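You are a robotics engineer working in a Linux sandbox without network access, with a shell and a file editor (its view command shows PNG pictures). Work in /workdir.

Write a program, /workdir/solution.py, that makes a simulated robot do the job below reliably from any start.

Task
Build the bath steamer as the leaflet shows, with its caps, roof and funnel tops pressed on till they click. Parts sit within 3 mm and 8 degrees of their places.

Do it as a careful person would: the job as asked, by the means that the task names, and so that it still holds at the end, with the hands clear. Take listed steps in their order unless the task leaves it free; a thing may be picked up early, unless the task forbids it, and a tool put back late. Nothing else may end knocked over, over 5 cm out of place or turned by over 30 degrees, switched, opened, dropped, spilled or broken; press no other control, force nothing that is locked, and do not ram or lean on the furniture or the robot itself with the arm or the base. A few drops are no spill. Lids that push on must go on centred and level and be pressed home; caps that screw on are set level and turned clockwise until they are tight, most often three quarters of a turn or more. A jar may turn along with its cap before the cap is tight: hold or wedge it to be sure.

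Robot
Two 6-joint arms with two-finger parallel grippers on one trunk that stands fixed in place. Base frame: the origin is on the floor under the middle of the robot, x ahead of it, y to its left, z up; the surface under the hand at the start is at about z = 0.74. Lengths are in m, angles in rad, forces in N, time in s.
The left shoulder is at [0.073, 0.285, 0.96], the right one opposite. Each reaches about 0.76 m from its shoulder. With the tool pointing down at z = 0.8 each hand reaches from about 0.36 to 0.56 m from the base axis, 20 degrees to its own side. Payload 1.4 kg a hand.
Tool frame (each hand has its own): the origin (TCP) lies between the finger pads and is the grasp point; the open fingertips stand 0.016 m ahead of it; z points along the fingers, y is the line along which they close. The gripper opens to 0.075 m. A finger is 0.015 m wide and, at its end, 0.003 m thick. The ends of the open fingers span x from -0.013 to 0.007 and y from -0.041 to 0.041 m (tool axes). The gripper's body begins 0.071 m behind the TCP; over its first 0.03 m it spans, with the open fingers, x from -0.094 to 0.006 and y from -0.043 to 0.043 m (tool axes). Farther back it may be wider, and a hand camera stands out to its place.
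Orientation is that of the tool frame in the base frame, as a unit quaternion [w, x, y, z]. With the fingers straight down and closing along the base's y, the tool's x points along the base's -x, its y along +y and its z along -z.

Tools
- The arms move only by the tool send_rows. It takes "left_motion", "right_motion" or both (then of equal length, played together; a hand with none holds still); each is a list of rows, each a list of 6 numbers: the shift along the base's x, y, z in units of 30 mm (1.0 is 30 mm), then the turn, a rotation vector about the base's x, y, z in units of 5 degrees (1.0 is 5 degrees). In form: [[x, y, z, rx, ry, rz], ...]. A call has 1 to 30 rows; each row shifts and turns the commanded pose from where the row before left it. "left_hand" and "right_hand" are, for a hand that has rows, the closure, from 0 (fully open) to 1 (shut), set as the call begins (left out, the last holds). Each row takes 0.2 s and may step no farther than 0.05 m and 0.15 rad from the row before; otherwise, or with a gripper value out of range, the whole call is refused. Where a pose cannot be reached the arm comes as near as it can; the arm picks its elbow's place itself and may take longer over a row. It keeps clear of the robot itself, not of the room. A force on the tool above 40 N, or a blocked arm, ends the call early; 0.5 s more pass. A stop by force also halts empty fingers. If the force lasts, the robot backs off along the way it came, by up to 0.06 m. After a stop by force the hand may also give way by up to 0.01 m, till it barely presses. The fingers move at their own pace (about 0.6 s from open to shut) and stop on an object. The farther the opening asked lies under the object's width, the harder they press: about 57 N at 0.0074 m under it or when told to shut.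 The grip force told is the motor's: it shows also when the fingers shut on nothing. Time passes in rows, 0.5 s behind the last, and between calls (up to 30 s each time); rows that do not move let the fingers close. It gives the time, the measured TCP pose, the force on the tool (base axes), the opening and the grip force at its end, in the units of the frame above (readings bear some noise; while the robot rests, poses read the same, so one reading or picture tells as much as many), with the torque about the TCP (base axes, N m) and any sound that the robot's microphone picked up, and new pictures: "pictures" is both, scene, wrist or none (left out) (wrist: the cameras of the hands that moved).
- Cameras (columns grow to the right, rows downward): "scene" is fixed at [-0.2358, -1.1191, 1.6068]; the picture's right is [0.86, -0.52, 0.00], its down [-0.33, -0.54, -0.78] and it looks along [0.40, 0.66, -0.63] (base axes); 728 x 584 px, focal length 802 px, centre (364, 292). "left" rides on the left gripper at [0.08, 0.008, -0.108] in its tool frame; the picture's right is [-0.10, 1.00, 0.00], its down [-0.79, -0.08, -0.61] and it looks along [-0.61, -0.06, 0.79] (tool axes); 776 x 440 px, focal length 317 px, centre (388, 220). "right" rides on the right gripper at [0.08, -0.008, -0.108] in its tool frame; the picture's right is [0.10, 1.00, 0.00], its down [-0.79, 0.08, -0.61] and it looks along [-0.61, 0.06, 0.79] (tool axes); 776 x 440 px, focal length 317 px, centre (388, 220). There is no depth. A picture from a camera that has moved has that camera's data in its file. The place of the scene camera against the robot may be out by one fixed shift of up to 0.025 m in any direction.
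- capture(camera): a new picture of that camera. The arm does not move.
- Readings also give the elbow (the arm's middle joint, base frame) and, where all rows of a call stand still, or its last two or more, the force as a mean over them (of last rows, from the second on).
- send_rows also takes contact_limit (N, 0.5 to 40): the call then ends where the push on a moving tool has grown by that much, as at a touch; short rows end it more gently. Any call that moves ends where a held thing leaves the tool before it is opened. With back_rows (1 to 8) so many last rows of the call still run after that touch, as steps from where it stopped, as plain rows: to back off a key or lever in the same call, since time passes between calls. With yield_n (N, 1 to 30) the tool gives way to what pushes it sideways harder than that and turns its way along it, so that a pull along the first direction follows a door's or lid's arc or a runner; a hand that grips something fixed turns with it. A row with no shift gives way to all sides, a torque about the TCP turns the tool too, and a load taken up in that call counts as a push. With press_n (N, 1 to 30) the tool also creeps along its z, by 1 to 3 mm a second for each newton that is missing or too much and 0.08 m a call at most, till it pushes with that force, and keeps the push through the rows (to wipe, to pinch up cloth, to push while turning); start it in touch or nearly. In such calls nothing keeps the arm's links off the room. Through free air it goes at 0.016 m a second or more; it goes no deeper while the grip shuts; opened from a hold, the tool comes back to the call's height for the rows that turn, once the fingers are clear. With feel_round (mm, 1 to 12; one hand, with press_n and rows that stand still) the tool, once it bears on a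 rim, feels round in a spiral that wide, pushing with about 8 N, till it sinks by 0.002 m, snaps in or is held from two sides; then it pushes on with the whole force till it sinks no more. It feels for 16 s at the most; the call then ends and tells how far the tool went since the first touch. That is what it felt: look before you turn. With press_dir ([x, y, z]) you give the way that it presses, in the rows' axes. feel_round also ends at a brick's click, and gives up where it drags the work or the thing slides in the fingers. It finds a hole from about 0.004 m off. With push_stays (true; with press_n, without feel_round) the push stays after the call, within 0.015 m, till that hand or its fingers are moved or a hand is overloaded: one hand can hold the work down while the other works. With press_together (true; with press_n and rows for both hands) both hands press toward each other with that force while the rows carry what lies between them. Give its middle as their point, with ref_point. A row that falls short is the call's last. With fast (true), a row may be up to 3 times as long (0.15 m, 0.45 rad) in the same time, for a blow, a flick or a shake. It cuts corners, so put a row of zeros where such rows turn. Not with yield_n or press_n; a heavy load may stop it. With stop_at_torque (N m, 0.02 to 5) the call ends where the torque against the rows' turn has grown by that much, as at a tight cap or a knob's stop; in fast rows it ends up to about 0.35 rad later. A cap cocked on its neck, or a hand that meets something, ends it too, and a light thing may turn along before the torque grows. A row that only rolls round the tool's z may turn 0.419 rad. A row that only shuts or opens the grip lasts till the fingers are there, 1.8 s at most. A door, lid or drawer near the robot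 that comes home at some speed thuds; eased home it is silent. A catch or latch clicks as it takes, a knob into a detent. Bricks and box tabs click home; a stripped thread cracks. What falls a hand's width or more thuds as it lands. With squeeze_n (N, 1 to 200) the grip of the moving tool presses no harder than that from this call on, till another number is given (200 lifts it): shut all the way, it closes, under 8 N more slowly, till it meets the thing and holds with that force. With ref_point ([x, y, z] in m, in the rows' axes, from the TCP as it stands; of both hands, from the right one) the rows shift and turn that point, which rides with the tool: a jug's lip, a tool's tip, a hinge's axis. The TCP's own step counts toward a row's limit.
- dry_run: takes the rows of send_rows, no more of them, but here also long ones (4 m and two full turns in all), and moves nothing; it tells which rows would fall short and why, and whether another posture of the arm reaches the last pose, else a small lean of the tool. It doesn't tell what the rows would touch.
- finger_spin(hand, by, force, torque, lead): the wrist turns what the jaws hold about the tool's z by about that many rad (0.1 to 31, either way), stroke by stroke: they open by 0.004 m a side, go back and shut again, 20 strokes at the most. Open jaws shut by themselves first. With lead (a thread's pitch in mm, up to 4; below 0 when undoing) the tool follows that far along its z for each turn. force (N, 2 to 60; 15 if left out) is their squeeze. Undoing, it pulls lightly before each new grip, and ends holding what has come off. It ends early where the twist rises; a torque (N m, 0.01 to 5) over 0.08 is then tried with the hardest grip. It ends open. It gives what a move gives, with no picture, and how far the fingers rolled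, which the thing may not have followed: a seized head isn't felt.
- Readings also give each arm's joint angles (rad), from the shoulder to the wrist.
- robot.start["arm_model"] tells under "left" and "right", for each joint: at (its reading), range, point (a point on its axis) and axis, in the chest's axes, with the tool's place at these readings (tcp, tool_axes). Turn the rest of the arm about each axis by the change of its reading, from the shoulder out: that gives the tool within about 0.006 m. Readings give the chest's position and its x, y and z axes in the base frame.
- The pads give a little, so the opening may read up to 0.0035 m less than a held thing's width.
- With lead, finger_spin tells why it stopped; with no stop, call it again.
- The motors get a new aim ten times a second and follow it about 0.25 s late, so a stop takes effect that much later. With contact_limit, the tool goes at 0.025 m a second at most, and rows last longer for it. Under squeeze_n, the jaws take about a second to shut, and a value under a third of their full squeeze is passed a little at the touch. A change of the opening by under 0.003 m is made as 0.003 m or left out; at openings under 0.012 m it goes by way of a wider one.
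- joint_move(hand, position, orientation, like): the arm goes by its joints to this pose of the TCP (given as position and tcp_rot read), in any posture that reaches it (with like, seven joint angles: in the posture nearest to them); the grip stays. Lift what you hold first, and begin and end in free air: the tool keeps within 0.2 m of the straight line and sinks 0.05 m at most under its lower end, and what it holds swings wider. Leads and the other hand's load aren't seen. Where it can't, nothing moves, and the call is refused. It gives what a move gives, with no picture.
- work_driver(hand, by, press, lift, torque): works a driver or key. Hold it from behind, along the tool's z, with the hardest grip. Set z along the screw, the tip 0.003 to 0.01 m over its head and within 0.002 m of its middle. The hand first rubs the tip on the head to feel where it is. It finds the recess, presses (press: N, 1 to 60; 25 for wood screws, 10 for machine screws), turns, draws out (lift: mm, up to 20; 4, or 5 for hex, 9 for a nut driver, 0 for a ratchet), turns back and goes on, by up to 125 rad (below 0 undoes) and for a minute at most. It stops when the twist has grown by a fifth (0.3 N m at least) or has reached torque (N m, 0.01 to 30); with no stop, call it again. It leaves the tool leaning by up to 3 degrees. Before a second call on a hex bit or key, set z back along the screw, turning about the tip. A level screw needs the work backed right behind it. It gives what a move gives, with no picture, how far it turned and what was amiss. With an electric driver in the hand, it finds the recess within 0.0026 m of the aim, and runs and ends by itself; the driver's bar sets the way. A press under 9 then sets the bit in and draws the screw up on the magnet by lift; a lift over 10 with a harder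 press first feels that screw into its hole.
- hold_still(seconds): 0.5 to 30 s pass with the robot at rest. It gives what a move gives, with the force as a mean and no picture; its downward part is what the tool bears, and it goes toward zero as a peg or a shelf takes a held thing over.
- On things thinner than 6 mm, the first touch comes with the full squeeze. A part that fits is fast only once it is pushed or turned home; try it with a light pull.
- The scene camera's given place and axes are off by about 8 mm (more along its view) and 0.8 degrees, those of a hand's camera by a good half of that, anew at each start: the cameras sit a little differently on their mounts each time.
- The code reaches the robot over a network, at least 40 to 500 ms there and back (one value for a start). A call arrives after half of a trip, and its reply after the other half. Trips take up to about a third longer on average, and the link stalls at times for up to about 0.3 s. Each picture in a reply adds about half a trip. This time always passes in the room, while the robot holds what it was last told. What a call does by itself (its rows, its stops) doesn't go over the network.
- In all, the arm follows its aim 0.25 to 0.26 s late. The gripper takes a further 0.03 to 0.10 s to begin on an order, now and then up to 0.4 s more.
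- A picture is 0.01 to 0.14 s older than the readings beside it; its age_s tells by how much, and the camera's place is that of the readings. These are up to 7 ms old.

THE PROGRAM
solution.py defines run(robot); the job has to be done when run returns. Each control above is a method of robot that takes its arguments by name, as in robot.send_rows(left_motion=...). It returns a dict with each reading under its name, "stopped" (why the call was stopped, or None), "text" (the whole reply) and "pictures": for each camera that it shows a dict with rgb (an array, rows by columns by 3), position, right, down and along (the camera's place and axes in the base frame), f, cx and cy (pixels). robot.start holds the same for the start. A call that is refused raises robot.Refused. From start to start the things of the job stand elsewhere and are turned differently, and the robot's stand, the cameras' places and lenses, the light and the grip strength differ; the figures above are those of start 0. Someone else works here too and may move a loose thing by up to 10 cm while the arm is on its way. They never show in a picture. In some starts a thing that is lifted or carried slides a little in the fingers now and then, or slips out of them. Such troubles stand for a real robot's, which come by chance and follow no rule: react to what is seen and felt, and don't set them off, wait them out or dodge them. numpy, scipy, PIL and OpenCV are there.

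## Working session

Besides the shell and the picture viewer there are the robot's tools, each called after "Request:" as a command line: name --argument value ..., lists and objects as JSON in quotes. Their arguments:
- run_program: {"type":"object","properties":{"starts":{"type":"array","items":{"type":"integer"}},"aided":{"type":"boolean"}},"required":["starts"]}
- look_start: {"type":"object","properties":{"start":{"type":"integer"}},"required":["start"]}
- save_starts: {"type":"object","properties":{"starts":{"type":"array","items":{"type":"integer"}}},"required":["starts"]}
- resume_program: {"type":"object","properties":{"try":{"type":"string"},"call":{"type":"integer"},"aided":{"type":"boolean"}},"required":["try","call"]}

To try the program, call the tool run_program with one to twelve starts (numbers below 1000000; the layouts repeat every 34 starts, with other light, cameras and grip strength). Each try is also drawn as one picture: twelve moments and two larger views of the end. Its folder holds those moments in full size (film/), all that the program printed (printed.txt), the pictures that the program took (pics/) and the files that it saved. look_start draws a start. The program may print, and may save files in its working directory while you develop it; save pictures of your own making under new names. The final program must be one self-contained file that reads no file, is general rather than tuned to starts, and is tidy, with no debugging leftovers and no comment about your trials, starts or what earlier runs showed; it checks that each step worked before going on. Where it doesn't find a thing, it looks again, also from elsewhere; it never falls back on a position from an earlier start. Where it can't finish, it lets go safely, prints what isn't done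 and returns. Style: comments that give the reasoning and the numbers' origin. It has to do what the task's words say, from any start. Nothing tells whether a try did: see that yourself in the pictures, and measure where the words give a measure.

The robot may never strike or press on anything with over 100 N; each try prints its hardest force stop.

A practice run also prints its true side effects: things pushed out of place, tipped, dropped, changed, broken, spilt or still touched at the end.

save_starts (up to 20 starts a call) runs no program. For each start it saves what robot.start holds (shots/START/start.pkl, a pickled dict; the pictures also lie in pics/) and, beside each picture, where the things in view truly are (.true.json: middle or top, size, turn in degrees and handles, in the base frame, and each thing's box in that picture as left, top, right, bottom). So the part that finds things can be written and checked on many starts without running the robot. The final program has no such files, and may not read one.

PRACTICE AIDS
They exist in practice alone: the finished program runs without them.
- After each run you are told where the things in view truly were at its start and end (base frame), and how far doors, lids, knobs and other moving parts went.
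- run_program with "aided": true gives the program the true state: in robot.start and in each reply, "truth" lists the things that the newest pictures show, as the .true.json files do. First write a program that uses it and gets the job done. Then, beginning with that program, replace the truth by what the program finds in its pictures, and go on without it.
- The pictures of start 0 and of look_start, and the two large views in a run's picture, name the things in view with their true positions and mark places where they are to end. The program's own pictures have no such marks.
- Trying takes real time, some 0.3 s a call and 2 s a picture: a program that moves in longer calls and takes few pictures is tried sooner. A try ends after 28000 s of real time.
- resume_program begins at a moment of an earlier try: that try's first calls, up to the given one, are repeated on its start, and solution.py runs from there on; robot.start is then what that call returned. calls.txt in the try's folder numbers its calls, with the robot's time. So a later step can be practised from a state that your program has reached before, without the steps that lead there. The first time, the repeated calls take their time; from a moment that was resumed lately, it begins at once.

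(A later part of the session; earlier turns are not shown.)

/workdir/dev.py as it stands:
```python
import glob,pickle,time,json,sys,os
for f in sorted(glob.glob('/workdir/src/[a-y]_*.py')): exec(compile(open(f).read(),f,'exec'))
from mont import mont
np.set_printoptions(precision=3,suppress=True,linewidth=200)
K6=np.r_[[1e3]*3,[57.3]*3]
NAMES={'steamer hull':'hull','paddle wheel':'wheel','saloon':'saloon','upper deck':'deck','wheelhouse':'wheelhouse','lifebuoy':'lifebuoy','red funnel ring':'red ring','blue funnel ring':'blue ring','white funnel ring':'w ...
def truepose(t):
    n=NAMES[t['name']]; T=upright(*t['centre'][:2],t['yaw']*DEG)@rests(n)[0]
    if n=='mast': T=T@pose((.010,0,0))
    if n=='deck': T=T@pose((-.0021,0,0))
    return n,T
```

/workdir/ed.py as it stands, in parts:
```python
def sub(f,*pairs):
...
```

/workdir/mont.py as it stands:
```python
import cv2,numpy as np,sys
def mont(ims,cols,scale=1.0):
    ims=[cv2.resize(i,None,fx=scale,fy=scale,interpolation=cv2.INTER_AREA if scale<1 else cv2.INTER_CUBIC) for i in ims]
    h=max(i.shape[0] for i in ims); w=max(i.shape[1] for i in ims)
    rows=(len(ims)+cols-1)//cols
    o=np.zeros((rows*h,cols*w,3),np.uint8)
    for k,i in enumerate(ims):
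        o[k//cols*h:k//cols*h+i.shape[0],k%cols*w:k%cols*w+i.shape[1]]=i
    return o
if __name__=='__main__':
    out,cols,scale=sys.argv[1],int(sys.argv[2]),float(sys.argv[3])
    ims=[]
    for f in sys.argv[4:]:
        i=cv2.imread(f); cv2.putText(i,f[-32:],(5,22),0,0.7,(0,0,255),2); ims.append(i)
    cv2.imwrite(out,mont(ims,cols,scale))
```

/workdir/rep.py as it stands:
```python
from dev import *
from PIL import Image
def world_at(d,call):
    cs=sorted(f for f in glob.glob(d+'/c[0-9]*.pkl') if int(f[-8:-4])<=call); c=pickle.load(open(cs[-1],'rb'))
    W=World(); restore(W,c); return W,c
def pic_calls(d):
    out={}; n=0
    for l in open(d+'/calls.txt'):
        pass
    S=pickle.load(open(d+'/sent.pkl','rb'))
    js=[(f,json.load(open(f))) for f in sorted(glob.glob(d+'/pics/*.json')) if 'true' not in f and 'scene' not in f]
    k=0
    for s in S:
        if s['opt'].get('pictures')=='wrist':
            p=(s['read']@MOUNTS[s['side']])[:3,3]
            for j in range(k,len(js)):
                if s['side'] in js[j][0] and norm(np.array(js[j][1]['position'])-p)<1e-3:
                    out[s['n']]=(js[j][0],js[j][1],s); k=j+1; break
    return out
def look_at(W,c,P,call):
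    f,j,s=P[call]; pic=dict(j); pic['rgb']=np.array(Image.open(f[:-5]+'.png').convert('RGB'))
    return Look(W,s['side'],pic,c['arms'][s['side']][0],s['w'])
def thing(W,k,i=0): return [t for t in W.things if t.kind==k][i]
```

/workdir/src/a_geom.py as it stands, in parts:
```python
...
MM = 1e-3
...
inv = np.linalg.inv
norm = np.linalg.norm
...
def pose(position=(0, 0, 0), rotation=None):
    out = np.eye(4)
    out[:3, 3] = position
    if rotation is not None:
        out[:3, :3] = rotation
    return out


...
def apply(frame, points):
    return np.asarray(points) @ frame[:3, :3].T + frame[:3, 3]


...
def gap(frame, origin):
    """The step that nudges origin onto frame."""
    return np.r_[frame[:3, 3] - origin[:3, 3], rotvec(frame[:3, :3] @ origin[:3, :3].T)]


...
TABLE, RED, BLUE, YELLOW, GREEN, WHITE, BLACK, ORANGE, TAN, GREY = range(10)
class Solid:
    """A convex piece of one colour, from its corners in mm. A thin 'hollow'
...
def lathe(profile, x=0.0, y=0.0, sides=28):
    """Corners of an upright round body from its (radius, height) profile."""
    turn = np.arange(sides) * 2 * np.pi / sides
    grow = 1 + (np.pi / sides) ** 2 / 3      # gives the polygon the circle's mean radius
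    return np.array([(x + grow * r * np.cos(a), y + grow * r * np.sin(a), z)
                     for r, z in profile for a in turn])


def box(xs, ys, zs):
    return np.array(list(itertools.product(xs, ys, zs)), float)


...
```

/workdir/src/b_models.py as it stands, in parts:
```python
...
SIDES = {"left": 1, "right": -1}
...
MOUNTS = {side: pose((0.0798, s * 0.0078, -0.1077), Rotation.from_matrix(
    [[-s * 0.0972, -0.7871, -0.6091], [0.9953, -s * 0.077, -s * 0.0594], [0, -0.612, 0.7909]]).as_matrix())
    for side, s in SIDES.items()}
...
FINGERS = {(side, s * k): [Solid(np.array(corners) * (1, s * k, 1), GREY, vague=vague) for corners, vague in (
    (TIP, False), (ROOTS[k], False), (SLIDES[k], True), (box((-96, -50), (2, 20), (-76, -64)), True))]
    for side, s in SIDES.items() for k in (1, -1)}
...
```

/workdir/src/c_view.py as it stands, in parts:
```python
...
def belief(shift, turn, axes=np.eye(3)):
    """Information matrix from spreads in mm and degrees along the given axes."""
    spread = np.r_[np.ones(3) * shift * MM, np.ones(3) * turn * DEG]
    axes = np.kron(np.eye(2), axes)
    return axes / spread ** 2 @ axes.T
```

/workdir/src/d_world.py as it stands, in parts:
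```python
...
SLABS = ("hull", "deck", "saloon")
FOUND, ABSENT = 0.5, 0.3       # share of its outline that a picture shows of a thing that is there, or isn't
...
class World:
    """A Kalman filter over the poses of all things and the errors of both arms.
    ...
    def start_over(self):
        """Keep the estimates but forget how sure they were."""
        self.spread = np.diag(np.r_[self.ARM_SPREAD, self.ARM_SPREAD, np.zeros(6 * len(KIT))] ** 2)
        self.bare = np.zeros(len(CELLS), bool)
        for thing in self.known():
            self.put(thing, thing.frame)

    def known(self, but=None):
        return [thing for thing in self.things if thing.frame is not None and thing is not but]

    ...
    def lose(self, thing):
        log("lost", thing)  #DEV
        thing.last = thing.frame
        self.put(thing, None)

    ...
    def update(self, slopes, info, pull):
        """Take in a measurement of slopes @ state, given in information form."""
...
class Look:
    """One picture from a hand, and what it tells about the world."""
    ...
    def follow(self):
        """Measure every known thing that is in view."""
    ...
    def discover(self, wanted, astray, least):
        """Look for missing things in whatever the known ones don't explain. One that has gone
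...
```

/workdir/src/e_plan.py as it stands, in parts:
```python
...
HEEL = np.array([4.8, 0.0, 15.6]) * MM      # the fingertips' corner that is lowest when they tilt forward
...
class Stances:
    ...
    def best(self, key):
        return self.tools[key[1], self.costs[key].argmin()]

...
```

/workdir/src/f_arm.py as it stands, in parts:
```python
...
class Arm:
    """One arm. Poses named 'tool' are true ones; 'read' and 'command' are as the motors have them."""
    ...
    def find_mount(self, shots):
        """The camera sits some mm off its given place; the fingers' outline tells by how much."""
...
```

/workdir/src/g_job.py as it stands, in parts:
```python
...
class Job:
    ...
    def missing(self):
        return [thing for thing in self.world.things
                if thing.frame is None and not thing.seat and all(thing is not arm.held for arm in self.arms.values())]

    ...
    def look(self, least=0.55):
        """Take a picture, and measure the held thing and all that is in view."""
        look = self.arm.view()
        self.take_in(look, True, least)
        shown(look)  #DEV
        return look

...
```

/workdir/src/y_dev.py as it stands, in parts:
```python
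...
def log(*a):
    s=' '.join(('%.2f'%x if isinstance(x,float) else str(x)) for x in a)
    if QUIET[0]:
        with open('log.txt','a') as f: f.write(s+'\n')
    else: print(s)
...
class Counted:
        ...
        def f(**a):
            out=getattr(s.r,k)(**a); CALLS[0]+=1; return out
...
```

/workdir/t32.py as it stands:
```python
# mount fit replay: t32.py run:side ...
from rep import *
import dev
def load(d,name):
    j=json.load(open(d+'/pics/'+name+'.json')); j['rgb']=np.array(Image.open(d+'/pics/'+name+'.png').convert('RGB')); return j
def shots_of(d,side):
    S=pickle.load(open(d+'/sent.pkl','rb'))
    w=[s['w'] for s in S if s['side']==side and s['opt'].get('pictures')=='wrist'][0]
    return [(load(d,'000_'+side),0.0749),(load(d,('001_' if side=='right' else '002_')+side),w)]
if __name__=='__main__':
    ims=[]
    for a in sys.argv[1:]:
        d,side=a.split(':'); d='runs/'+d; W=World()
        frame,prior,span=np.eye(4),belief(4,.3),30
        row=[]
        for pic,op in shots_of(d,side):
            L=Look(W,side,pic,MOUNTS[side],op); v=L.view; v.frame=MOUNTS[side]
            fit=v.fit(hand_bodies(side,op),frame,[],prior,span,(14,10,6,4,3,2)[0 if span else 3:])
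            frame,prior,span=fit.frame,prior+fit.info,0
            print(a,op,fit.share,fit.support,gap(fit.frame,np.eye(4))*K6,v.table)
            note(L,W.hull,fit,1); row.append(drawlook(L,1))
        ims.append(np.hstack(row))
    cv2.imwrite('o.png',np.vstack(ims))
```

View /workdir/o.png

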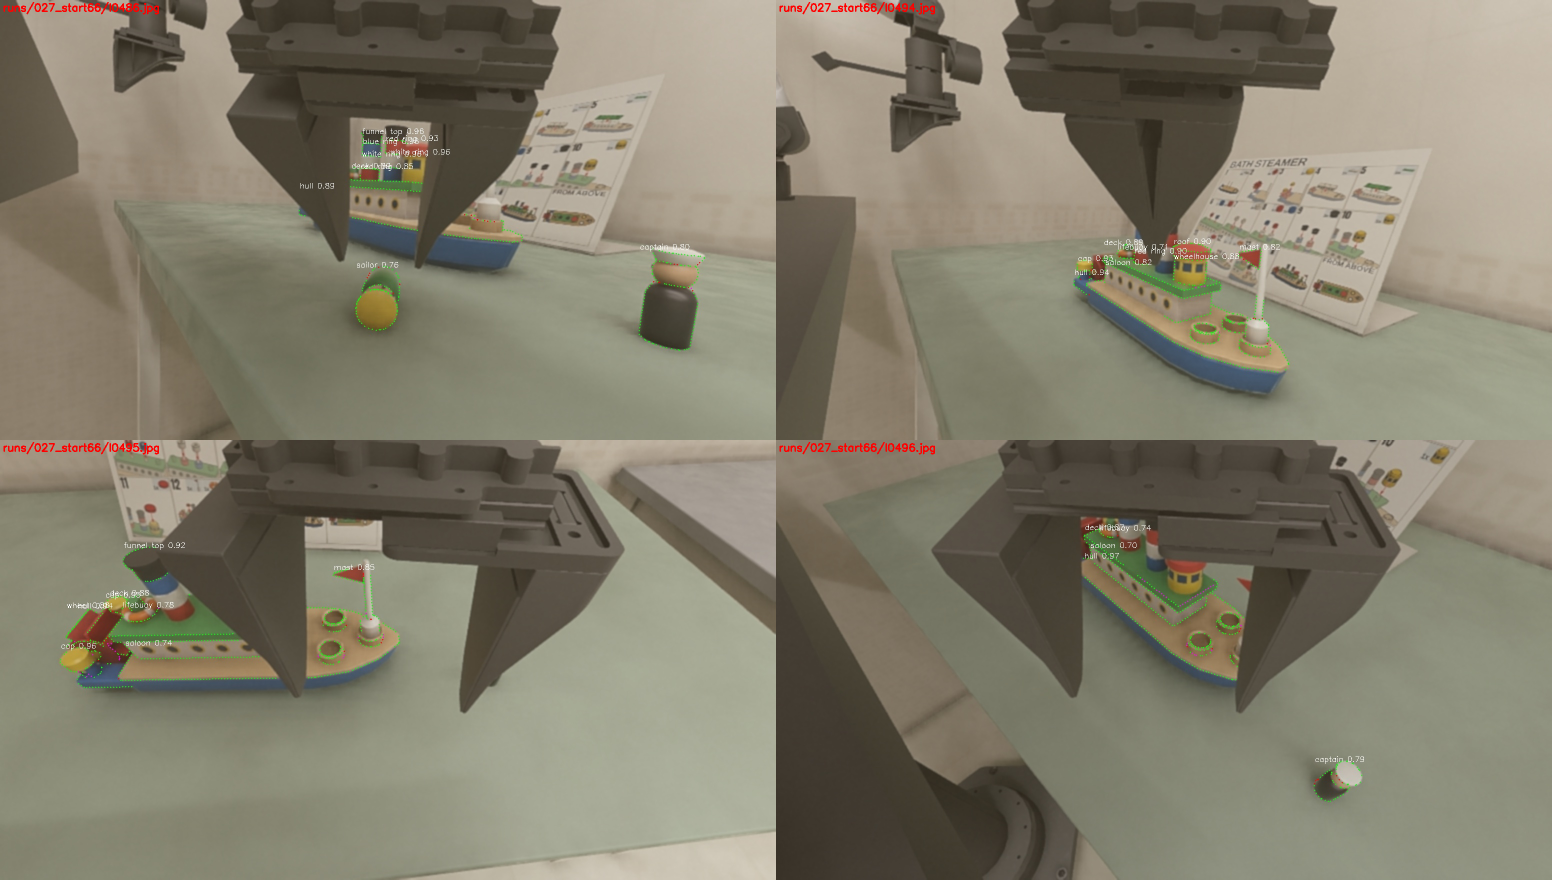

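Request:
save_starts --starts '[100,101,102,103,104,105,106,107,108,109,110,111,112,113,114,115,116,117,118,119]'

```text
shots/100: start.pkl, pics/000_scene.true.json, pics/000_right.true.json, pics/000_left.true.json
shots/101: start.pkl, pics/000_scene.true.json, pics/000_right.true.json, pics/000_left.true.json
shots/102: start.pkl, pics/000_scene.true.json, pics/000_right.true.json, pics/000_left.true.json
shots/103: start.pkl, pics/000_scene.true.json, pics/000_right.true.json, pics/000_left.true.json
shots/104: start.pkl, pics/000_scene.true.json, pics/000_right.true.json, pics/000_left.true.json
shots/105: start.pkl, pics/000_scene.true.json, pics/000_right.true.json, pics/000_left.true.json
shots/106: start.pkl, pics/000_scene.true.json, pics/000_right.true.json, pics/000_left.true.json
shots/107: start.pkl, pics/000_scene.true.json, pics/000_right.true.json, pics/000_left.true.json
shots/108: start.pkl, pics/000_scene.true.json, pics/000_right.true.json, pics/000_left.true.json
shots/109: start.pkl, pics/000_scene.true.json, pics/000_right.true.json, pics/000_left.true.json
shots/110: start.pkl, pics/000_scene.true.json, pics/000_right.true.json, pics/000_left.true.json
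shots/111: start.pkl, pics/000_scene.true.json, pics/000_right.true.json, pics/000_left.true.json
shots/112: start.pkl, pics/000_scene.true.json, pics/000_right.true.json, pics/000_left.true.json
shots/113: start.pkl, pics/000_scene.true.json, pics/000_right.true.json, pics/000_left.true.json
shots/114: start.pkl, pics/000_scene.true.json, pics/000_right.true.json, pics/000_left.true.json
shots/115: start.pkl, pics/000_scene.true.json, pics/000_right.true.json, pics/000_left.true.json
shots/116: start.pkl, pics/000_scene.true.json, pics/000_right.true.json, pics/000_left.true.json
shots/117: start.pkl, pics/000_scene.true.json, pics/000_right.true.json, pics/000_left.true.json
shots/118: start.pkl, pics/000_scene.true.json, pics/000_right.true.json, pics/000_left.true.json
shots/119: start.pkl, pics/000_scene.true.json, pics/000_right.true.json, pics/000_left.true.json
```

```bash
cd /workdir; ls shots | tr '\n' ' '; ls shots/100 shots/100/pics; df -h /workdir | tail -1
```

```text
0 1 10 100 101 102 103 104 105 106 107 108 109 11 110 111 112 113 114 115 116 117 118 119 12 13 14 15 16 17 18 19 2 20 21 22 23 24 25 26 27 28 29 3 30 31 32 33 4 5 6 7 8 9 shots/100:
pics
start.pkl

shots/100/pics:
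000_left.json
000_left.png
000_left.true.json
000_right.json
000_right.png
000_right.true.json
000_scene.json
000_scene.png
000_scene.true.json
/dev/vda        252G  8.8G   73G  11% /
```

Request:
save_starts --starts '[120,121,122,123,124,125,126,127,128,129,130,131,132,133,134,135,136,137,138,139]'

```text
shots/120: start.pkl, pics/000_scene.true.json, pics/000_right.true.json, pics/000_left.true.json
shots/121: start.pkl, pics/000_scene.true.json, pics/000_right.true.json, pics/000_left.true.json
shots/122: start.pkl, pics/000_scene.true.json, pics/000_right.true.json, pics/000_left.true.json
shots/123: start.pkl, pics/000_scene.true.json, pics/000_right.true.json, pics/000_left.true.json
shots/124: start.pkl, pics/000_scene.true.json, pics/000_right.true.json, pics/000_left.true.json
shots/125: start.pkl, pics/000_scene.true.json, pics/000_right.true.json, pics/000_left.true.json
shots/126: start.pkl, pics/000_scene.true.json, pics/000_right.true.json, pics/000_left.true.json
shots/127: start.pkl, pics/000_scene.true.json, pics/000_right.true.json, pics/000_left.true.json
shots/128: start.pkl, pics/000_scene.true.json, pics/000_right.true.json, pics/000_left.true.json
shots/129: start.pkl, pics/000_scene.true.json, pics/000_right.true.json, pics/000_left.true.json
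shots/130: start.pkl, pics/000_scene.true.json, pics/000_right.true.json, pics/000_left.true.json
shots/131: start.pkl, pics/000_scene.true.json, pics/000_right.true.json, pics/000_left.true.json
shots/132: start.pkl, pics/000_scene.true.json, pics/000_right.true.json, pics/000_left.true.json
shots/133: start.pkl, pics/000_scene.true.json, pics/000_right.true.json, pics/000_left.true.json
shots/134: start.pkl, pics/000_scene.true.json, pics/000_right.true.json, pics/000_left.true.json
shots/135: start.pkl, pics/000_scene.true.json, pics/000_right.true.json, pics/000_left.true.json
shots/136: start.pkl, pics/000_scene.true.json, pics/000_right.true.json, pics/000_left.true.json
shots/137: start.pkl, pics/000_scene.true.json, pics/000_right.true.json, pics/000_left.true.json
shots/138: start.pkl, pics/000_scene.true.json, pics/000_right.true.json, pics/000_left.true.json
shots/139: start.pkl, pics/000_scene.true.json, pics/000_right.true.json, pics/000_left.true.json
```

Request:
save_starts --starts '[140,141,142,143,144,145,146,147,148,149,150,151,152,153,154,155,156,157,158,159]'

```text
shots/140: start.pkl, pics/000_scene.true.json, pics/000_right.true.json, pics/000_left.true.json
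shots/141: start.pkl, pics/000_scene.true.json, pics/000_right.true.json, pics/000_left.true.json
shots/142: start.pkl, pics/000_scene.true.json, pics/000_right.true.json, pics/000_left.true.json
shots/143: start.pkl, pics/000_scene.true.json, pics/000_right.true.json, pics/000_left.true.json
shots/144: start.pkl, pics/000_scene.true.json, pics/000_right.true.json, pics/000_left.true.json
shots/145: start.pkl, pics/000_scene.true.json, pics/000_right.true.json, pics/000_left.true.json
shots/146: start.pkl, pics/000_scene.true.json, pics/000_right.true.json, pics/000_left.true.json
shots/147: start.pkl, pics/000_scene.true.json, pics/000_right.true.json, pics/000_left.true.json
shots/148: start.pkl, pics/000_scene.true.json, pics/000_right.true.json, pics/000_left.true.json
shots/149: start.pkl, pics/000_scene.true.json, pics/000_right.true.json, pics/000_left.true.json
shots/150: start.pkl, pics/000_scene.true.json, pics/000_right.true.json, pics/000_left.true.json
shots/151: start.pkl, pics/000_scene.true.json, pics/000_right.true.json, pics/000_left.true.json
shots/152: start.pkl, pics/000_scene.true.json, pics/000_right.true.json, pics/000_left.true.json
shots/153: start.pkl, pics/000_scene.true.json, pics/000_right.true.json, pics/000_left.true.json
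shots/154: start.pkl, pics/000_scene.true.json, pics/000_right.true.json, pics/000_left.true.json
shots/155: start.pkl, pics/000_scene.true.json, pics/000_right.true.json, pics/000_left.true.json
shots/156: start.pkl, pics/000_scene.true.json, pics/000_right.true.json, pics/000_left.true.json
shots/157: start.pkl, pics/000_scene.true.json, pics/000_right.true.json, pics/000_left.true.json
shots/158: start.pkl, pics/000_scene.true.json, pics/000_right.true.json, pics/000_left.true.json
shots/159: start.pkl, pics/000_scene.true.json, pics/000_right.true.json, pics/000_left.true.json
```

Request:
save_starts --starts '[160,161,162,163,164,165,166,167,168,169,170,171,172,173,174,175,176,177,178,179]'

```text
shots/160: start.pkl, pics/000_scene.true.json, pics/000_right.true.json, pics/000_left.true.json
shots/161: start.pkl, pics/000_scene.true.json, pics/000_right.true.json, pics/000_left.true.json
shots/162: start.pkl, pics/000_scene.true.json, pics/000_right.true.json, pics/000_left.true.json
shots/163: start.pkl, pics/000_scene.true.json, pics/000_right.true.json, pics/000_left.true.json
shots/164: start.pkl, pics/000_scene.true.json, pics/000_right.true.json, pics/000_left.true.json
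shots/165: start.pkl, pics/000_scene.true.json, pics/000_right.true.json, pics/000_left.true.json
shots/166: start.pkl, pics/000_scene.true.json, pics/000_right.true.json, pics/000_left.true.json
shots/167: start.pkl, pics/000_scene.true.json, pics/000_right.true.json, pics/000_left.true.json
shots/168: start.pkl, pics/000_scene.true.json, pics/000_right.true.json, pics/000_left.true.json
shots/169: start.pkl, pics/000_scene.true.json, pics/000_right.true.json, pics/000_left.true.json
shots/170: start.pkl, pics/000_scene.true.json, pics/000_right.true.json, pics/000_left.true.json
shots/171: start.pkl, pics/000_scene.true.json, pics/000_right.true.json, pics/000_left.true.json
shots/172: start.pkl, pics/000_scene.true.json, pics/000_right.true.json, pics/000_left.true.json
shots/173: start.pkl, pics/000_scene.true.json, pics/000_right.true.json, pics/000_left.true.json
shots/174: start.pkl, pics/000_scene.true.json, pics/000_right.true.json, pics/000_left.true.json
shots/175: start.pkl, pics/000_scene.true.json, pics/000_right.true.json, pics/000_left.true.json
shots/176: start.pkl, pics/000_scene.true.json, pics/000_right.true.json, pics/000_left.true.json
shots/177: start.pkl, pics/000_scene.true.json, pics/000_right.true.json, pics/000_left.true.json
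shots/178: start.pkl, pics/000_scene.true.json, pics/000_right.true.json, pics/000_left.true.json
shots/179: start.pkl, pics/000_scene.true.json, pics/000_right.true.json, pics/000_left.true.json
```

```bash
cd /workdir && cat ed.py && cat > /tmp/e1.py <<'E'
from ed import sub
sub('b', '''# Plate, wrist, camera and its stalk, from scene pictures.
PALMS = {side: [Solid(corners, GREY, vague=True) for corners in (
    box((-94, 6), (-45, 45), (-104, -72)), lathe([(31, -104), (31, -215)], -44, sides=12),
    apply(mount, box((-14, 14), (-14, 14), (-24, 0)) * MM) / MM, box((-20, 80), (-12, 12), (-132, -114)))]
    for side, mount in MOUNTS.items()}
''', '''PALM = [Solid(box((-94, 6), (-45, 45), (-104, -72)), GREY, vague=True)]
# Wrist, camera and its stalk, from scene pictures. The camera itself sees none of them.
WRISTS = {side: [Solid(corners, GREY, vague=True) for corners in (
    lathe([(31, -104), (31, -215)], -44, sides=12), apply(mount, box((-14, 14), (-14, 14), (-24, 0)) * MM) / MM,
    box((-20, 80), (-12, 12), (-132, -114)))] for side, mount in MOUNTS.items()}
''',
'''def hand_bodies(side, opening, tool=np.eye(4)):
    return ([(FINGERS[side, k], tool @ pose((0, k * opening / 2, 0))) for k in (1, -1)]
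            + [(PALMS[side], tool)])
''', '''def gripper_bodies(side, opening, tool=np.eye(4)):
    return [(FINGERS[side, k], tool @ pose((0, k * opening / 2, 0))) for k in (1, -1)] + [(PALM, tool)]


def hand_bodies(side, opening, tool):
    return gripper_bodies(side, opening, tool) + [(WRISTS[side], tool)]
''')
sub('d','(hand_bodies(self.side, self.opening, self.tool) + self.world','(gripper_bodies(self.side, self.opening, self.tool) + self.world')
sub('f',('    def find_mount(self, shots):',None),'''    def find_mount(self, shots):
        """The camera sits up to 2 cm off its given place, mostly along its view. The fingers'
        outline tells by how much, and is fitted from several distances so as not to lock on wrongly."""
        given, tries = MOUNTS[self.side], []
        views = [Look(self.world, self.side, picture, given, opening).view for picture, opening in shots]
        for depth in np.arange(-24, 25, 6) * MM:
            frame, prior, span, support = pose(given[:3, 2] * depth), belief(8, 0.3), 50, 0
            for view, (_, opening) in zip(views, shots):
                view.frame = given
                fit = view.fit(gripper_bodies(self.side, opening), frame, [], prior, span,
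                               (10, 6, 4, 3, 2) if span else (4, 3, 2))
                frame, prior, span, support = fit.frame, prior + fit.info, 0, support + fit.support
            tries.append((support, frame))
        self.mount = inv(max(tries, key=lambda t: t[0])[1]) @ given
        self.tries = tries  #DEV
        log("mount", gap(self.mount, given) * K6, np.array([t[0] for t in tries]))  #DEV
''')
E
PYTHONPATH=/workdir python3 /tmp/e1.py; cat > t33.py <<'E'
from t32 import *
import dev; dev.log=lambda *a:None
np.set_printoptions(precision=1,suppress=True)
def mount(side,shots):
    a=Arm.__new__(Arm); a.world=World(); a.side=side; t=time.time(); a.find_mount(shots)
    sup=np.array([t[0] for t in a.tries]); best=a.tries[sup.argmax()][1]
    agree=sum(norm(gap(f@pose(HEEL),best@pose(HEEL))[:3])<.0007 for _,f in a.tries)
    return a.mount,sup.max(),agree,time.time()-t
R=[]
if sys.argv[1]=='runs':
  for d in sorted(glob.glob('runs/02[3467]_*')):
    c=pickle.load(open(sorted(glob.glob(d+'/c0*.pkl'))[0],'rb'))
    for side in SIDES:
        m,s,ag,t=mount(side,shots_of(d,side)); old=c['arms'][side][0]
        df=(apply(m@inv(old),HEEL)-HEEL)*1e3; loc=gap(inv(MOUNTS[side])@m,np.eye(4))*K6; R.append(np.r_[loc,s,ag,norm(df),t])
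        if norm(df)>.5 or ag<3 or s<120: print(d,side,loc,'sup %.0f'%s,ag,df,flush=True)
else:
  for d in sorted(glob.glob('shots/1??')):
    for side in SIDES:
        m,s,ag,t=mount(side,[(load(d,'000_'+side),.0749)]); loc=gap(inv(MOUNTS[side])@m,np.eye(4))*K6; R.append(np.r_[loc,s,ag,0,t])
        if ag<3 or s<60 or abs(loc[2])>14: print(d,side,loc,'sup %.0f'%s,ag,flush=True)
R=np.array(R); print(R.mean(0),R.std(0),R.min(0),R.max(0),sep='\n')
E
export OMP_NUM_THREADS=1 OPENBLAS_NUM_THREADS=1; python3 t33.py runs > /tmp/a.txt 2>&1 & python3 t33.py shots > /tmp/b.txt 2>&1; wait; cat /tmp/a.txt /tmp/b.txt
```

```text
def sub(f,*pairs):
    f='/workdir/src/'+[x for x in __import__('os').listdir('/workdir/src') if x.startswith(f+'_')][0]
    s=open(f).read()
    for a,b in zip(pairs[::2],pairs[1::2]):
        if isinstance(a,tuple):
            assert s.count(a[0])==1,(s.count(a[0]),a)
            i=s.index(a[0]); j=s.index(a[1],i+1) if a[1] else len(s); s=s[:i]+b+s[j:]
        else:
            assert s.count(a)==1,(s.count(a),a); s=s.replace(a,b)
    open(f,'w').write(s)
runs/023_start39 left [-3.4  2.3 14.   0.2  0.1  0.1] sup 203 3 [-4.3 -1.8  6.7]
Traceback (most recent call last):
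  File "/workdir/t33.py", line 14, in <module>
    m,s,ag,t=mount(side,shots_of(d,side)); old=c['arms'][side][0]
                        ~~~~~~~~^^^^^^^^
  File "/workdir/t32.py", line 9, in shots_of
    return [(load(d,'000_'+side),0.0749),(load(d,('001_' if side=='right' else '002_')+side),w)]
                                          ~~~~^^^^^^^^^^^^^^^^^^^^^^^^^^^^^^^^^^^^^^^^^^^^^^
  File "/workdir/t32.py", line 5, in load
    j=json.load(open(d+'/pics/'+name+'.json')); j['rgb']=np.array(Image.open(d+'/pics/'+name+'.png').convert('RGB')); return j
                ~~~~^^^^^^^^^^^^^^^^^^^^^^^^^
FileNotFoundError: [Errno 2] No such file or directory: 'runs/026_start34/pics/002_left.json'
[ 0.   0.5 -0.1  0.   0.  -0.  93.1  4.5  0.   1.2]
[ 2.5  2.7  4.6  0.2  0.2  0.3 10.8  0.7  0.   0.2]
[ -7.   -7.1 -10.4  -0.5  -0.5  -0.8  72.7   3.    0.    1.1]
[  5.9   5.5  13.2   0.6   0.5   0.7 131.2   7.    0.    2. ]
```

```bash
cd /workdir && ls runs/026_start34/pics | head -12 | tr '\n' ' '; sed -i "s#runs/02\[3467\]_\*#runs/027_*#" t33.py; export OMP_NUM_THREADS=1 OPENBLAS_NUM_THREADS=1; python3 t33.py runs; head -5 runs/026_start34/calls.txt | cut -c1-200
```

```text
000_left.json 000_left.png 000_right.json 000_right.png 000_scene.json 000_scene.png 001_right.json 001_right.png 003_left.json 003_left.png 005_right.json 005_right.png runs/027_start41 left [-0.2  4.6 -7.4 -0.1  0.   0.1] sup 137 6 [ 0.6 -0.1 -8.9]
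1 5.2 s send_rows
2 10.3 s send_rows
3 15.3 s send_rows
4 18.6 s send_rows
5 22.2 s send_rowsTraceback (most recent call last):
  File "/workdir/t33.py", line 14, in <module>
    m,s,ag,t=mount(side,shots_of(d,side)); old=c['arms'][side][0]
                        ~~~~~~~~^^^^^^^^
  File "/workdir/t32.py", line 9, in shots_of
    return [(load(d,'000_'+side),0.0749),(load(d,('001_' if side=='right' else '002_')+side),w)]
                                          ~~~~^^^^^^^^^^^^^^^^^^^^^^^^^^^^^^^^^^^^^^^^^^^^^^
  File "/workdir/t32.py", line 5, in load
    j=json.load(open(d+'/pics/'+name+'.json')); j['rgb']=np.array(Image.open(d+'/pics/'+name+'.png').convert('RGB')); return j
                ~~~~^^^^^^^^^^^^^^^^^^^^^^^^^
FileNotFoundError: [Errno 2] No such file or directory: 'runs/027_start42/pics/002_left.json'
```

```bash
cd /workdir && python3 - <<'E'
s=open('t32.py').read()
s=s.replace("load(d,('001_' if side=='right' else '002_')+side)","load(d,os.path.basename(sorted(glob.glob(d+'/pics/*_'+side+'.png'))[1])[:-4])")
open('t32.py','w').write(s)
E
sed -i "s#runs/027_\*#runs/02[67]_*#" t33.py; export OMP_NUM_THREADS=1 OPENBLAS_NUM_THREADS=1; python3 t33.py runs
```

```text
runs/027_start41 left [-0.2  4.6 -7.4 -0.1  0.   0.1] sup 137 6 [ 0.6 -0.1 -8.9]
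runs/027_start57 right [ 1.1  1.9 14.1  0.2 -0.1 -0.2] sup 245 3 [-4.8  2.3  7.7]
[  0.4   0.7   0.1   0.1  -0.1   0.  177.8   4.4   0.6   2. ]
[ 2.4  2.3  5.1  0.3  0.3  0.2 24.2  0.8  2.1  0.3]
[ -4.4  -3.6 -10.4  -0.5  -0.8  -0.4 133.6   3.    0.    1.6]
[  4.2   6.1  14.1   0.6   0.6   0.4 244.9   6.    9.3   2.9]
```

```bash
cd /workdir && cat > /tmp/e2.py <<'E'
from ed import sub
sub('g',('        # The first pass starts from readings','    def look(self'),'''        self.map_out(shots)

    def map_out(self, shots):
        """Go through the pictures three times, as the first pass starts from readings that are degrees off.
        A find needs a second picture to bear it out: from one side, a figure's hat passes for a cap or a ring."""
        world = self.world
        for least in (0.65, 0.55, 0.5):
            world.start_over()
            seen = collections.Counter()
            for arm, picture, opening in shots:
                seen.update(self.take_in(Look(world, arm.side, picture, arm.mount, opening), False, least).seen)
            log("seen", least, [(t, seen[t]) for t in world.things if seen[t] < 3])  #DEV
            for thing in world.known():
                if seen[thing] < 2:
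                    world.lose(thing)
        log("missing", self.missing())  #DEV

    def take_in(self, look, astray, least):
        look.follow()
        for thing in self.world.known():
            if thing.doubts > 1 and not thing.seat:
                self.world.lose(thing)
        look.discover(self.missing(), astray, least)
        return look

''',
'''        look = self.arm.view()
        self.take_in(look, True, least)
''','''        look = self.take_in(self.arm.view(), True, least)
        self.lately.append(look.seen)
''',
'''        self.resets = collections.Counter()
''','''        self.lately = collections.deque(maxlen=5)      # the things that the last pictures showed
        self.resets = collections.Counter()
''',
'''            if there and share < (ABSENT if sighted else FOUND) and thing.frame is not None:
''','''            blind = all(seen.isdisjoint(group) for seen in self.lately)
            if there and (blind or share < (ABSENT if sighted else FOUND)) and thing.frame is not None:
''')
sub('d','dropped = thing.last is not None and thing.kind not in SLABS ','dropped = astray and thing.last is not None and thing.kind not in SLABS ')
E
PYTHONPATH=/workdir python3 /tmp/e2.py; head -c 600 shots/100/pics/000_scene.true.json; cat > t34.py <<'E'
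# replay surveys, compare with the truth of the layout
from rep import *
import dev, types
LOG=[]; dev.log=lambda *a:LOG.append(a)
def truth_of(n):
    T={}
    for d in glob.glob('shots/*'):
        if int(d[6:])%34==n%34:
            for f in glob.glob(d+'/pics/*.true.json'):
                j=json.load(open(f))
                for t in (j if isinstance(j,list) else j['things']):
                    if t['name'] in NAMES: k,F=truepose(t); T[k,round(F[0,3],2),round(F[1,3],2)]=(k,F)
    return list(T.values())
def load(f):
    j=json.load(open(f)); j['rgb']=np.array(Image.open(f[:-5]+'.png').convert('RGB')); return j
def survey_of(d):
    P=pic_calls(d); n0=min(int(f[-8:-4]) for f in glob.glob(d+'/c[0-9]*.pkl'))
    W=World(); job=Job.__new__(Job); job.world=W; job.arms={}
    shots=[]
    for side in ('right','left'):
        a=job.arms[side]=Arm.__new__(Arm); a.world=W; a.side=side; a.held=None
        n=[n for n in sorted(P) if P[n][2]['side']==side][0]
        two=[(load(d+'/pics/000_'+side+'.json'),.0749),(load(P[n][0]),P[n][2]['w'])]; a.find_mount(two); shots+=[(a,*s) for s in two]; del P[n]
    shots+=[(job.arms[P[n][2]['side']],load(P[n][0]),P[n][2]['w']) for n in sorted(P) if n<=n0]
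    return job,shots
if __name__=='__main__':
  for d in sys.argv[1:]:
    LOG.clear(); job,shots=survey_of(d); t0=time.time(); job.map_out(shots); W=job.world
    T=truth_of(int(d.split('start')[1]))
    off={t:min([t.frame[:2,3]-F[:2,3] for k,F in T if k==t.kind]+[np.ones(2)],key=norm) for t in W.known()}
    m=np.median(list(off.values()),0)
    print(d[5:],'%.0fs'%(time.time()-t0),'missing',job.missing(),'off',[(t,(t.frame[:2,3]*1e3).round().tolist()) for t in off if norm(off[t]-m)>.015],'few',[l[2] for l in LOG if l[0]=='seen'][1:],flush=True)
E
export OMP_NUM_THREADS=1 OPENBLAS_NUM_THREADS=1; python3 t34.py runs/027_start{66,68,67,41,42,57} > /tmp/a.txt 2>&1 & python3 t34.py runs/027_start{60,63,69,70,71,72} > /tmp/b.txt 2>&1; wait; cat /tmp/a.txt /tmp/b.txt
```

```text
{"time_s": 0.0, "things": [{"name": "steamer hull", "centre": [0.453, -0.208, 0.806], "size": [0.328, 0.1, 0.132], "yaw": -90.0, "tilt": 0, "foot_top_z": [0.74, 0.872], "box": [268, 211, 440, 365]}, {"name": "paddle wheel", "centre": [0.454, 0.069, 0.766], "size": [0.052, 0.09, 0.052], "yaw": -116.0, "tilt": 0, "foot_top_z": [0.74, 0.792], "box": [239, 232, 298, 268]}, {"name": "saloon", "centre": [0.682, 0.153, 0.755], "size": [0.16, 0.052, 0.03], "yaw": -150.0, "tilt": 0, "foot_top_z": [0.74, 0.77], "box": [339, 208, 404, 248]}, {"name": "upper deck", "centre": [0.3, -0.034, 0.753], "size": 027_start66 34s missing [cap] off [(roof, [314.0, -252.0]), (funnel top, [589.0, -436.0]), (funnel top, [466.0, -467.0])] few [[(cap, 2)], [(cap, 0)]]
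027_start68 33s missing [captain] off [(roof, [252.0, -133.0]), (funnel top, [404.0, -521.0]), (funnel top, [208.0, -464.0]), (cap, [562.0, -134.0])] few [[(captain, 0)], [(captain, 0)]]
027_start67 46s missing [] off [(roof, [726.0, -276.0]), (funnel top, [488.0, -495.0]), (funnel top, [422.0, -471.0]), (cap, [629.0, 86.0])] few [[], []]
027_start41 38s missing [] off [(roof, [317.0, -56.0]), (funnel top, [590.0, -286.0]), (cap, [526.0, 328.0]), (funnel top, [738.0, -464.0])] few [[], []]
027_start42 31s missing [] off [(roof, [306.0, -44.0]), (funnel top, [517.0, -481.0]), (funnel top, [527.0, -331.0]), (cap, [637.0, 216.0])] few [[], []]
027_start57 28s missing [] off [(roof, [468.0, 145.0]), (funnel top, [383.0, -183.0]), (cap, [584.0, 385.0]), (funnel top, [433.0, -408.0])] few [[(mast, 2)], [(mast, 2)]]
027_start60 34s missing [] off [(deck, [447.0, 193.0]), (saloon, [662.0, 306.0]), (roof, [391.0, 55.0]), (white ring, [742.0, -421.0]), (funnel top, [399.0, -487.0]), (cap, [445.0, 355.0]), (blue ring, [605.0, -495.0]), (funnel top, [686.0, -388.0]), (cap, [544.0, 313.0])] few [[], []]
027_start63 31s missing [] off [(roof, [537.0, -428.0]), (funnel top, [542.0, -580.0]), (cap, [430.0, 235.0]), (funnel top, [715.0, -429.0])] few [[], []]
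027_start69 27s missing [] off [(roof, [258.0, -310.0]), (funnel top, [512.0, -297.0]), (cap, [302.0, 76.0]), (funnel top, [576.0, -378.0])] few [[], []]
027_start70 33s missing [] off [(roof, [276.0, -28.0]), (funnel top, [380.0, -422.0]), (funnel top, [527.0, -458.0]), (cap, [717.0, 132.0])] few [[], []]
027_start71 40s missing [] off [(roof, [608.0, -119.0]), (funnel top, [317.0, -492.0]), (funnel top, [603.0, -400.0]), (cap, [543.0, 211.0])] few [[], []]
027_start72 29s missing [] off [(roof, [338.0, -324.0]), (funnel top, [591.0, -494.0]), (funnel top, [557.0, -133.0]), (cap, [473.0, 201.0])] few [[], []]
```

```bash
cd /workdir && cat > /tmp/e3.py <<'E'
from ed import sub
sub('g','for least in (0.65, 0.55, 0.5):','for least, often in ((0.65, 3), (0.55, 3), (0.5, 2)):','if seen[thing] < 2:','if seen[thing] < often:',
'A find needs a second picture to bear it out','A find needs other pictures to bear it out')
E
PYTHONPATH=/workdir python3 /tmp/e3.py; sed -i "s/for t in off if norm(off\[t\]-m)>.015\]/for t in off if norm(off[t]-m)>.03 and t.kind not in('roof','funnel top','cap')]/" t34.py
export OMP_NUM_THREADS=1 OPENBLAS_NUM_THREADS=1; python3 t34.py runs/027_start{66,68,57} runs/023_* > /tmp/a.txt 2>&1 & python3 t34.py runs/024_start{18,19,20,22,24,25,27,28,30,31} runs/026_start{32,34,35,36} > /tmp/b.txt 2>&1; wait; cat /tmp/a.txt /tmp/b.txt;  d=runs/027_start67; sed -n '/^white ring right 4.06/,$p' $d/log.txt | head -12 | cut -c1-150; python3 mont.py o.png 2 0.5 $d/l0275.jpg $d/l0276.jpg $d/l0277.jpg $d/l0278.jpg
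```

```text
027_start66 32s missing [sailor] off [] few [[(sailor, 0), (cap, 2)], [(sailor, 0), (cap, 2)]]
027_start68 33s missing [captain] off [] few [[(captain, 0)], [(captain, 0)]]
027_start57 42s missing [mast] off [] few [[], [(mast, 1)]]
Traceback (most recent call last):
  File "/workdir/t34.py", line 28, in <module>
    LOG.clear(); job,shots=survey_of(d); t0=time.time(); job.map_out(shots); W=job.world
                           ~~~~~~~~~^^^
  File "/workdir/t34.py", line 22, in survey_of
    n=[n for n in sorted(P) if P[n][2]['side']==side][0]
      ~~~~~~~~~~~~~~~~~~~~~~~~~~~~~~~~~~~~~~~~~~~~~~~^^^
IndexError: list index out of range
024_start18 41s missing [] off [] few [[], []]
024_start19 46s missing [] off [] few [[(wheel, 2)], [(wheel, 2)]]
024_start20 35s missing [] off [] few [[], []]
024_start22 32s missing [mast] off [] few [[(mast, 0)], [(mast, 0)]]
024_start24 37s missing [saloon] off [] few [[(saloon, 0)], [(saloon, 0)]]
024_start25 34s missing [] off [] few [[], []]
024_start27 38s missing [] off [] few [[], []]
024_start28 60s missing [saloon] off [] few [[(saloon, 1)], [(saloon, 1)]]
024_start30 28s missing [] off [] few [[], []]
024_start31 27s missing [] off [] few [[], []]
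026_start32 22s missing [mast, captain, lifebuoy, red ring, blue ring, funnel top, red ring, blue ring, white ring, funnel top] off [] few [[(roof, 2), (mast, 0), (sailor, 2), (captain, 1), (lifebuoy, 2), (red ring, 1), (blue ring, 1), (white ring, 2), (funnel top, 1), (red ring, 1), (blue ring, 1), (white ring, 1), (funnel top, 0)], [(roof, 2), (mast, 0), (sailor, 2), (captain, 1), (lifebuoy, 0), (red ring, 1), (blue ring, 1), (white ring, 2), (funnel top, 1), (red ring, 1), (blue ring, 1), (white ring, 1), (funnel top, 0)]]
026_start34 28s missing [captain] off [] few [[(captain, 0)], [(captain, 0)]]
026_start35 30s missing [] off [] few [[], []]
026_start36 33s missing [] off [] few [[], []]
white ring right 4.06 True call 275 [41, 40]
  look 277 white ring:0.00
lost white ring
found white ring 0.78 [ 677.6 -438.2  740. ] 1.00
  look 278 white ring:0.00
lost white ring
TROUBLE 278 the white ring isn't where it was
found white ring 0.77 [ 684.9 -441.3  740. ] 1.00
white ring right 3.85 True call 279 [40, 40]
  at [ 0.2 -0.3 -0.7  0.2  0.3 -0.5] [-2.8  1.1  0.7]
  width 23.70 24.60 [2.1 0.  0.9]
  hold 0.28 [-0.6 -0.  -0.1 -0.  -0.1  0. ]
```

View /workdir/o.png

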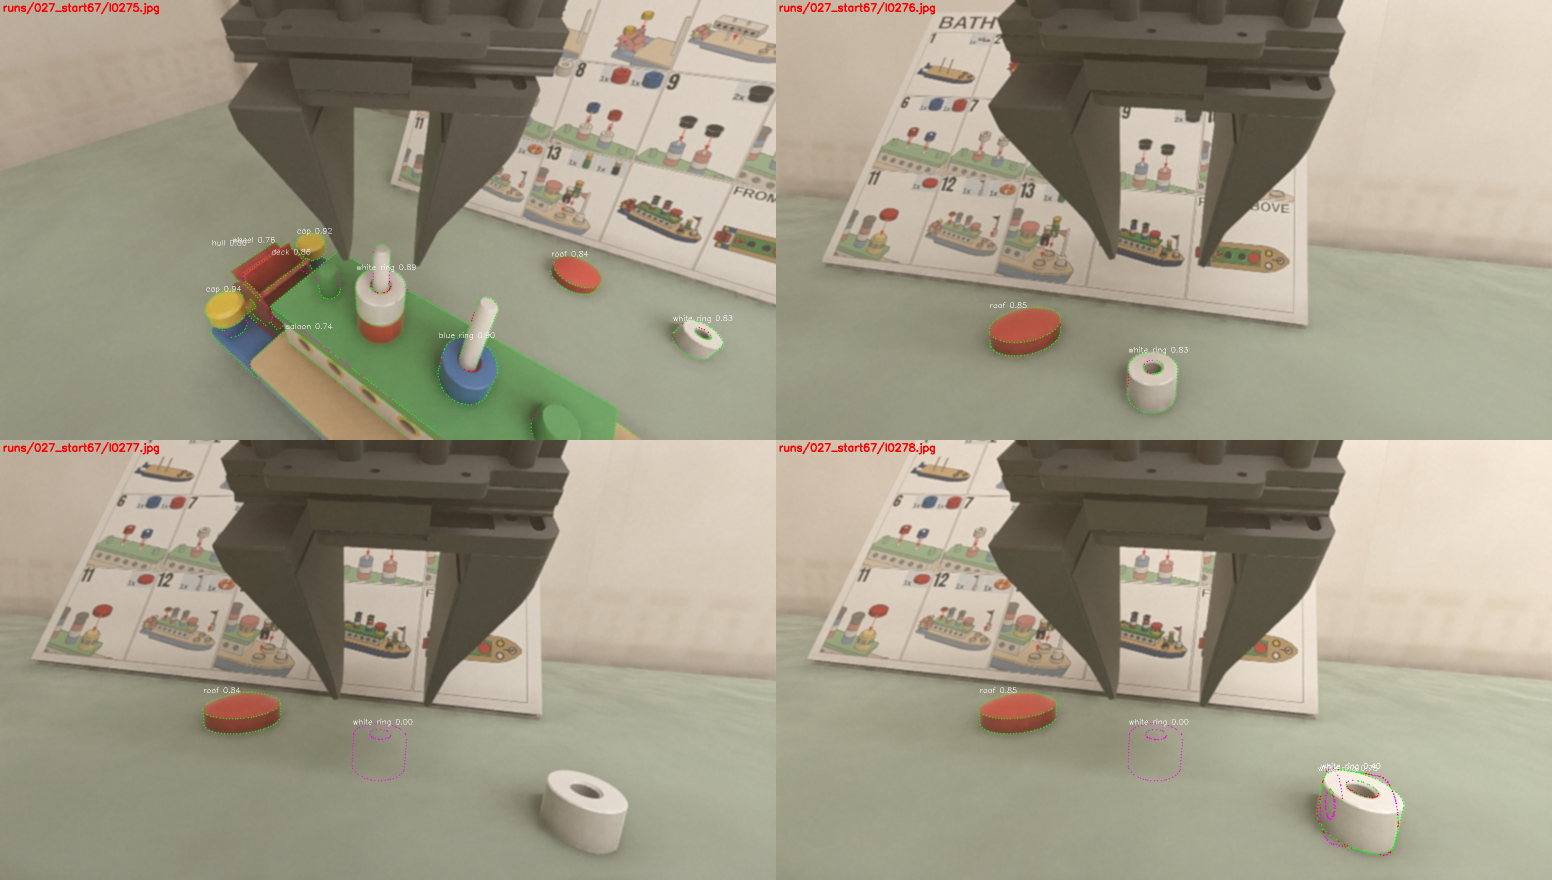

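```bash
cd /workdir && cat > /tmp/e3.py <<'E'
from ed import sub
sub('g','for least, often in ((0.65, 3), (0.55, 3), (0.5, 2)):','for least in (0.65, 0.55, 0.5):','if seen[thing] < often:','if seen[thing] < 3:',
'A find needs other pictures to bear it out','A find needs two more pictures to bear it out')
E
PYTHONPATH=/workdir python3 /tmp/e3.py; ls runs/026_start32/pics | wc -l; ls runs/026_start32/pics | head -24 | tr '\n' ' '; python3 - <<'E'
from rep import *
P=pic_calls('runs/026_start32'); print(sorted(P)[:25])
E
d=runs/027_start68; sed -n '/^missing/,$p' $d/log.txt | grep -v "deck votes" | head -3;  sed -n '/^white ring right 1.09/,$p' $d/log.txt | head -12 | cut -c1-150; python3 mont.py o.png 2 0.5 $d/l0259.jpg $d/l0261.jpg $d/l0262.jpg $d/l0264.jpg
```

```text
306
000_left.json 000_left.png 000_right.json 000_right.png 000_scene.json 000_scene.png 001_right.json 001_right.png 002_left.json 002_left.png 004_right.json 004_right.png 005_right.json 005_right.png 007_right.json 007_right.png 008_right.json 008_right.png 010_right.json 010_right.png 011_right.json 011_right.png 013_right.json 013_right.png [2, 14, 15, 16, 17, 18, 19, 20, 21, 22, 29, 30, 43, 46, 57, 73, 74, 85, 86, 99, 100, 101, 110, 138, 139]
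missing [captain]
  look 27 saloon:0.53
wheel left 1.46 True call 38 [6, 6]
white ring right 1.09 True call 258 [8, 8]
  look 260 hull:0.37 saloon:0.20 wheel:0.43 wheelhouse:0.52 mast:0.14 white ring:0.41
  look 261 hull:0.37 saloon:0.20 wheel:0.43 wheelhouse:0.52 mast:0.15 blue ring:0.54 white ring:0.42
  look 262 hull:0.39 saloon:0.24 wheel:0.51 mast:0.15 white ring:0.50 white ring:0.46
  look 263 hull:0.39 saloon:0.25 wheel:0.52 mast:0.15 white ring:0.50 white ring:0.46
lost white ring
TROUBLE 263 the white ring isn't where it was
  look 264 hull:0.33 saloon:0.25 wheel:0.49 wheelhouse:0.53 mast:0.16 white ring:0.54
found white ring 0.87 [460.3 -67.5 740. ] 1.00
white ring right 1.07 True call 265 [8, 8]
  look 267 saloon:0.54
  at [-0.7  0.3 -0.6 -0.4 -0.1  0.3] [-0.7 -0.7  1.6][ WARN:0@0.009] global loadsave.cpp:275 findDecoder imread_('runs/027_start68/l0259.jpg'): can't open/read file: check file path/integrity
Traceback (most recent call last):
  File "/workdir/mont.py", line 15, in <module>
    cv2.imwrite(out,mont(ims,cols,scale))
                    ~~~~^^^^^^^^^^^^^^^^
  File "/workdir/mont.py", line 3, in mont
    ims=[cv2.resize(i,None,fx=scale,fy=scale,interpolation=cv2.INTER_AREA if scale<1 else cv2.INTER_CUBIC) for i in ims]
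         ~~~~~~~~~~^^^^^^^^^^^^^^^^^^^^^^^^^^^^^^^^^^^^^^^^^^^^^^^^^^^^^^^^^^^^^^^^^^^^^^^^^^^^^^^^^^^^^^^
cv2.error: OpenCV(4.12.0) /io/opencv/modules/imgproc/src/resize.cpp:4208: error: (-215:Assertion failed) !ssize.empty() in function 'resize'
```

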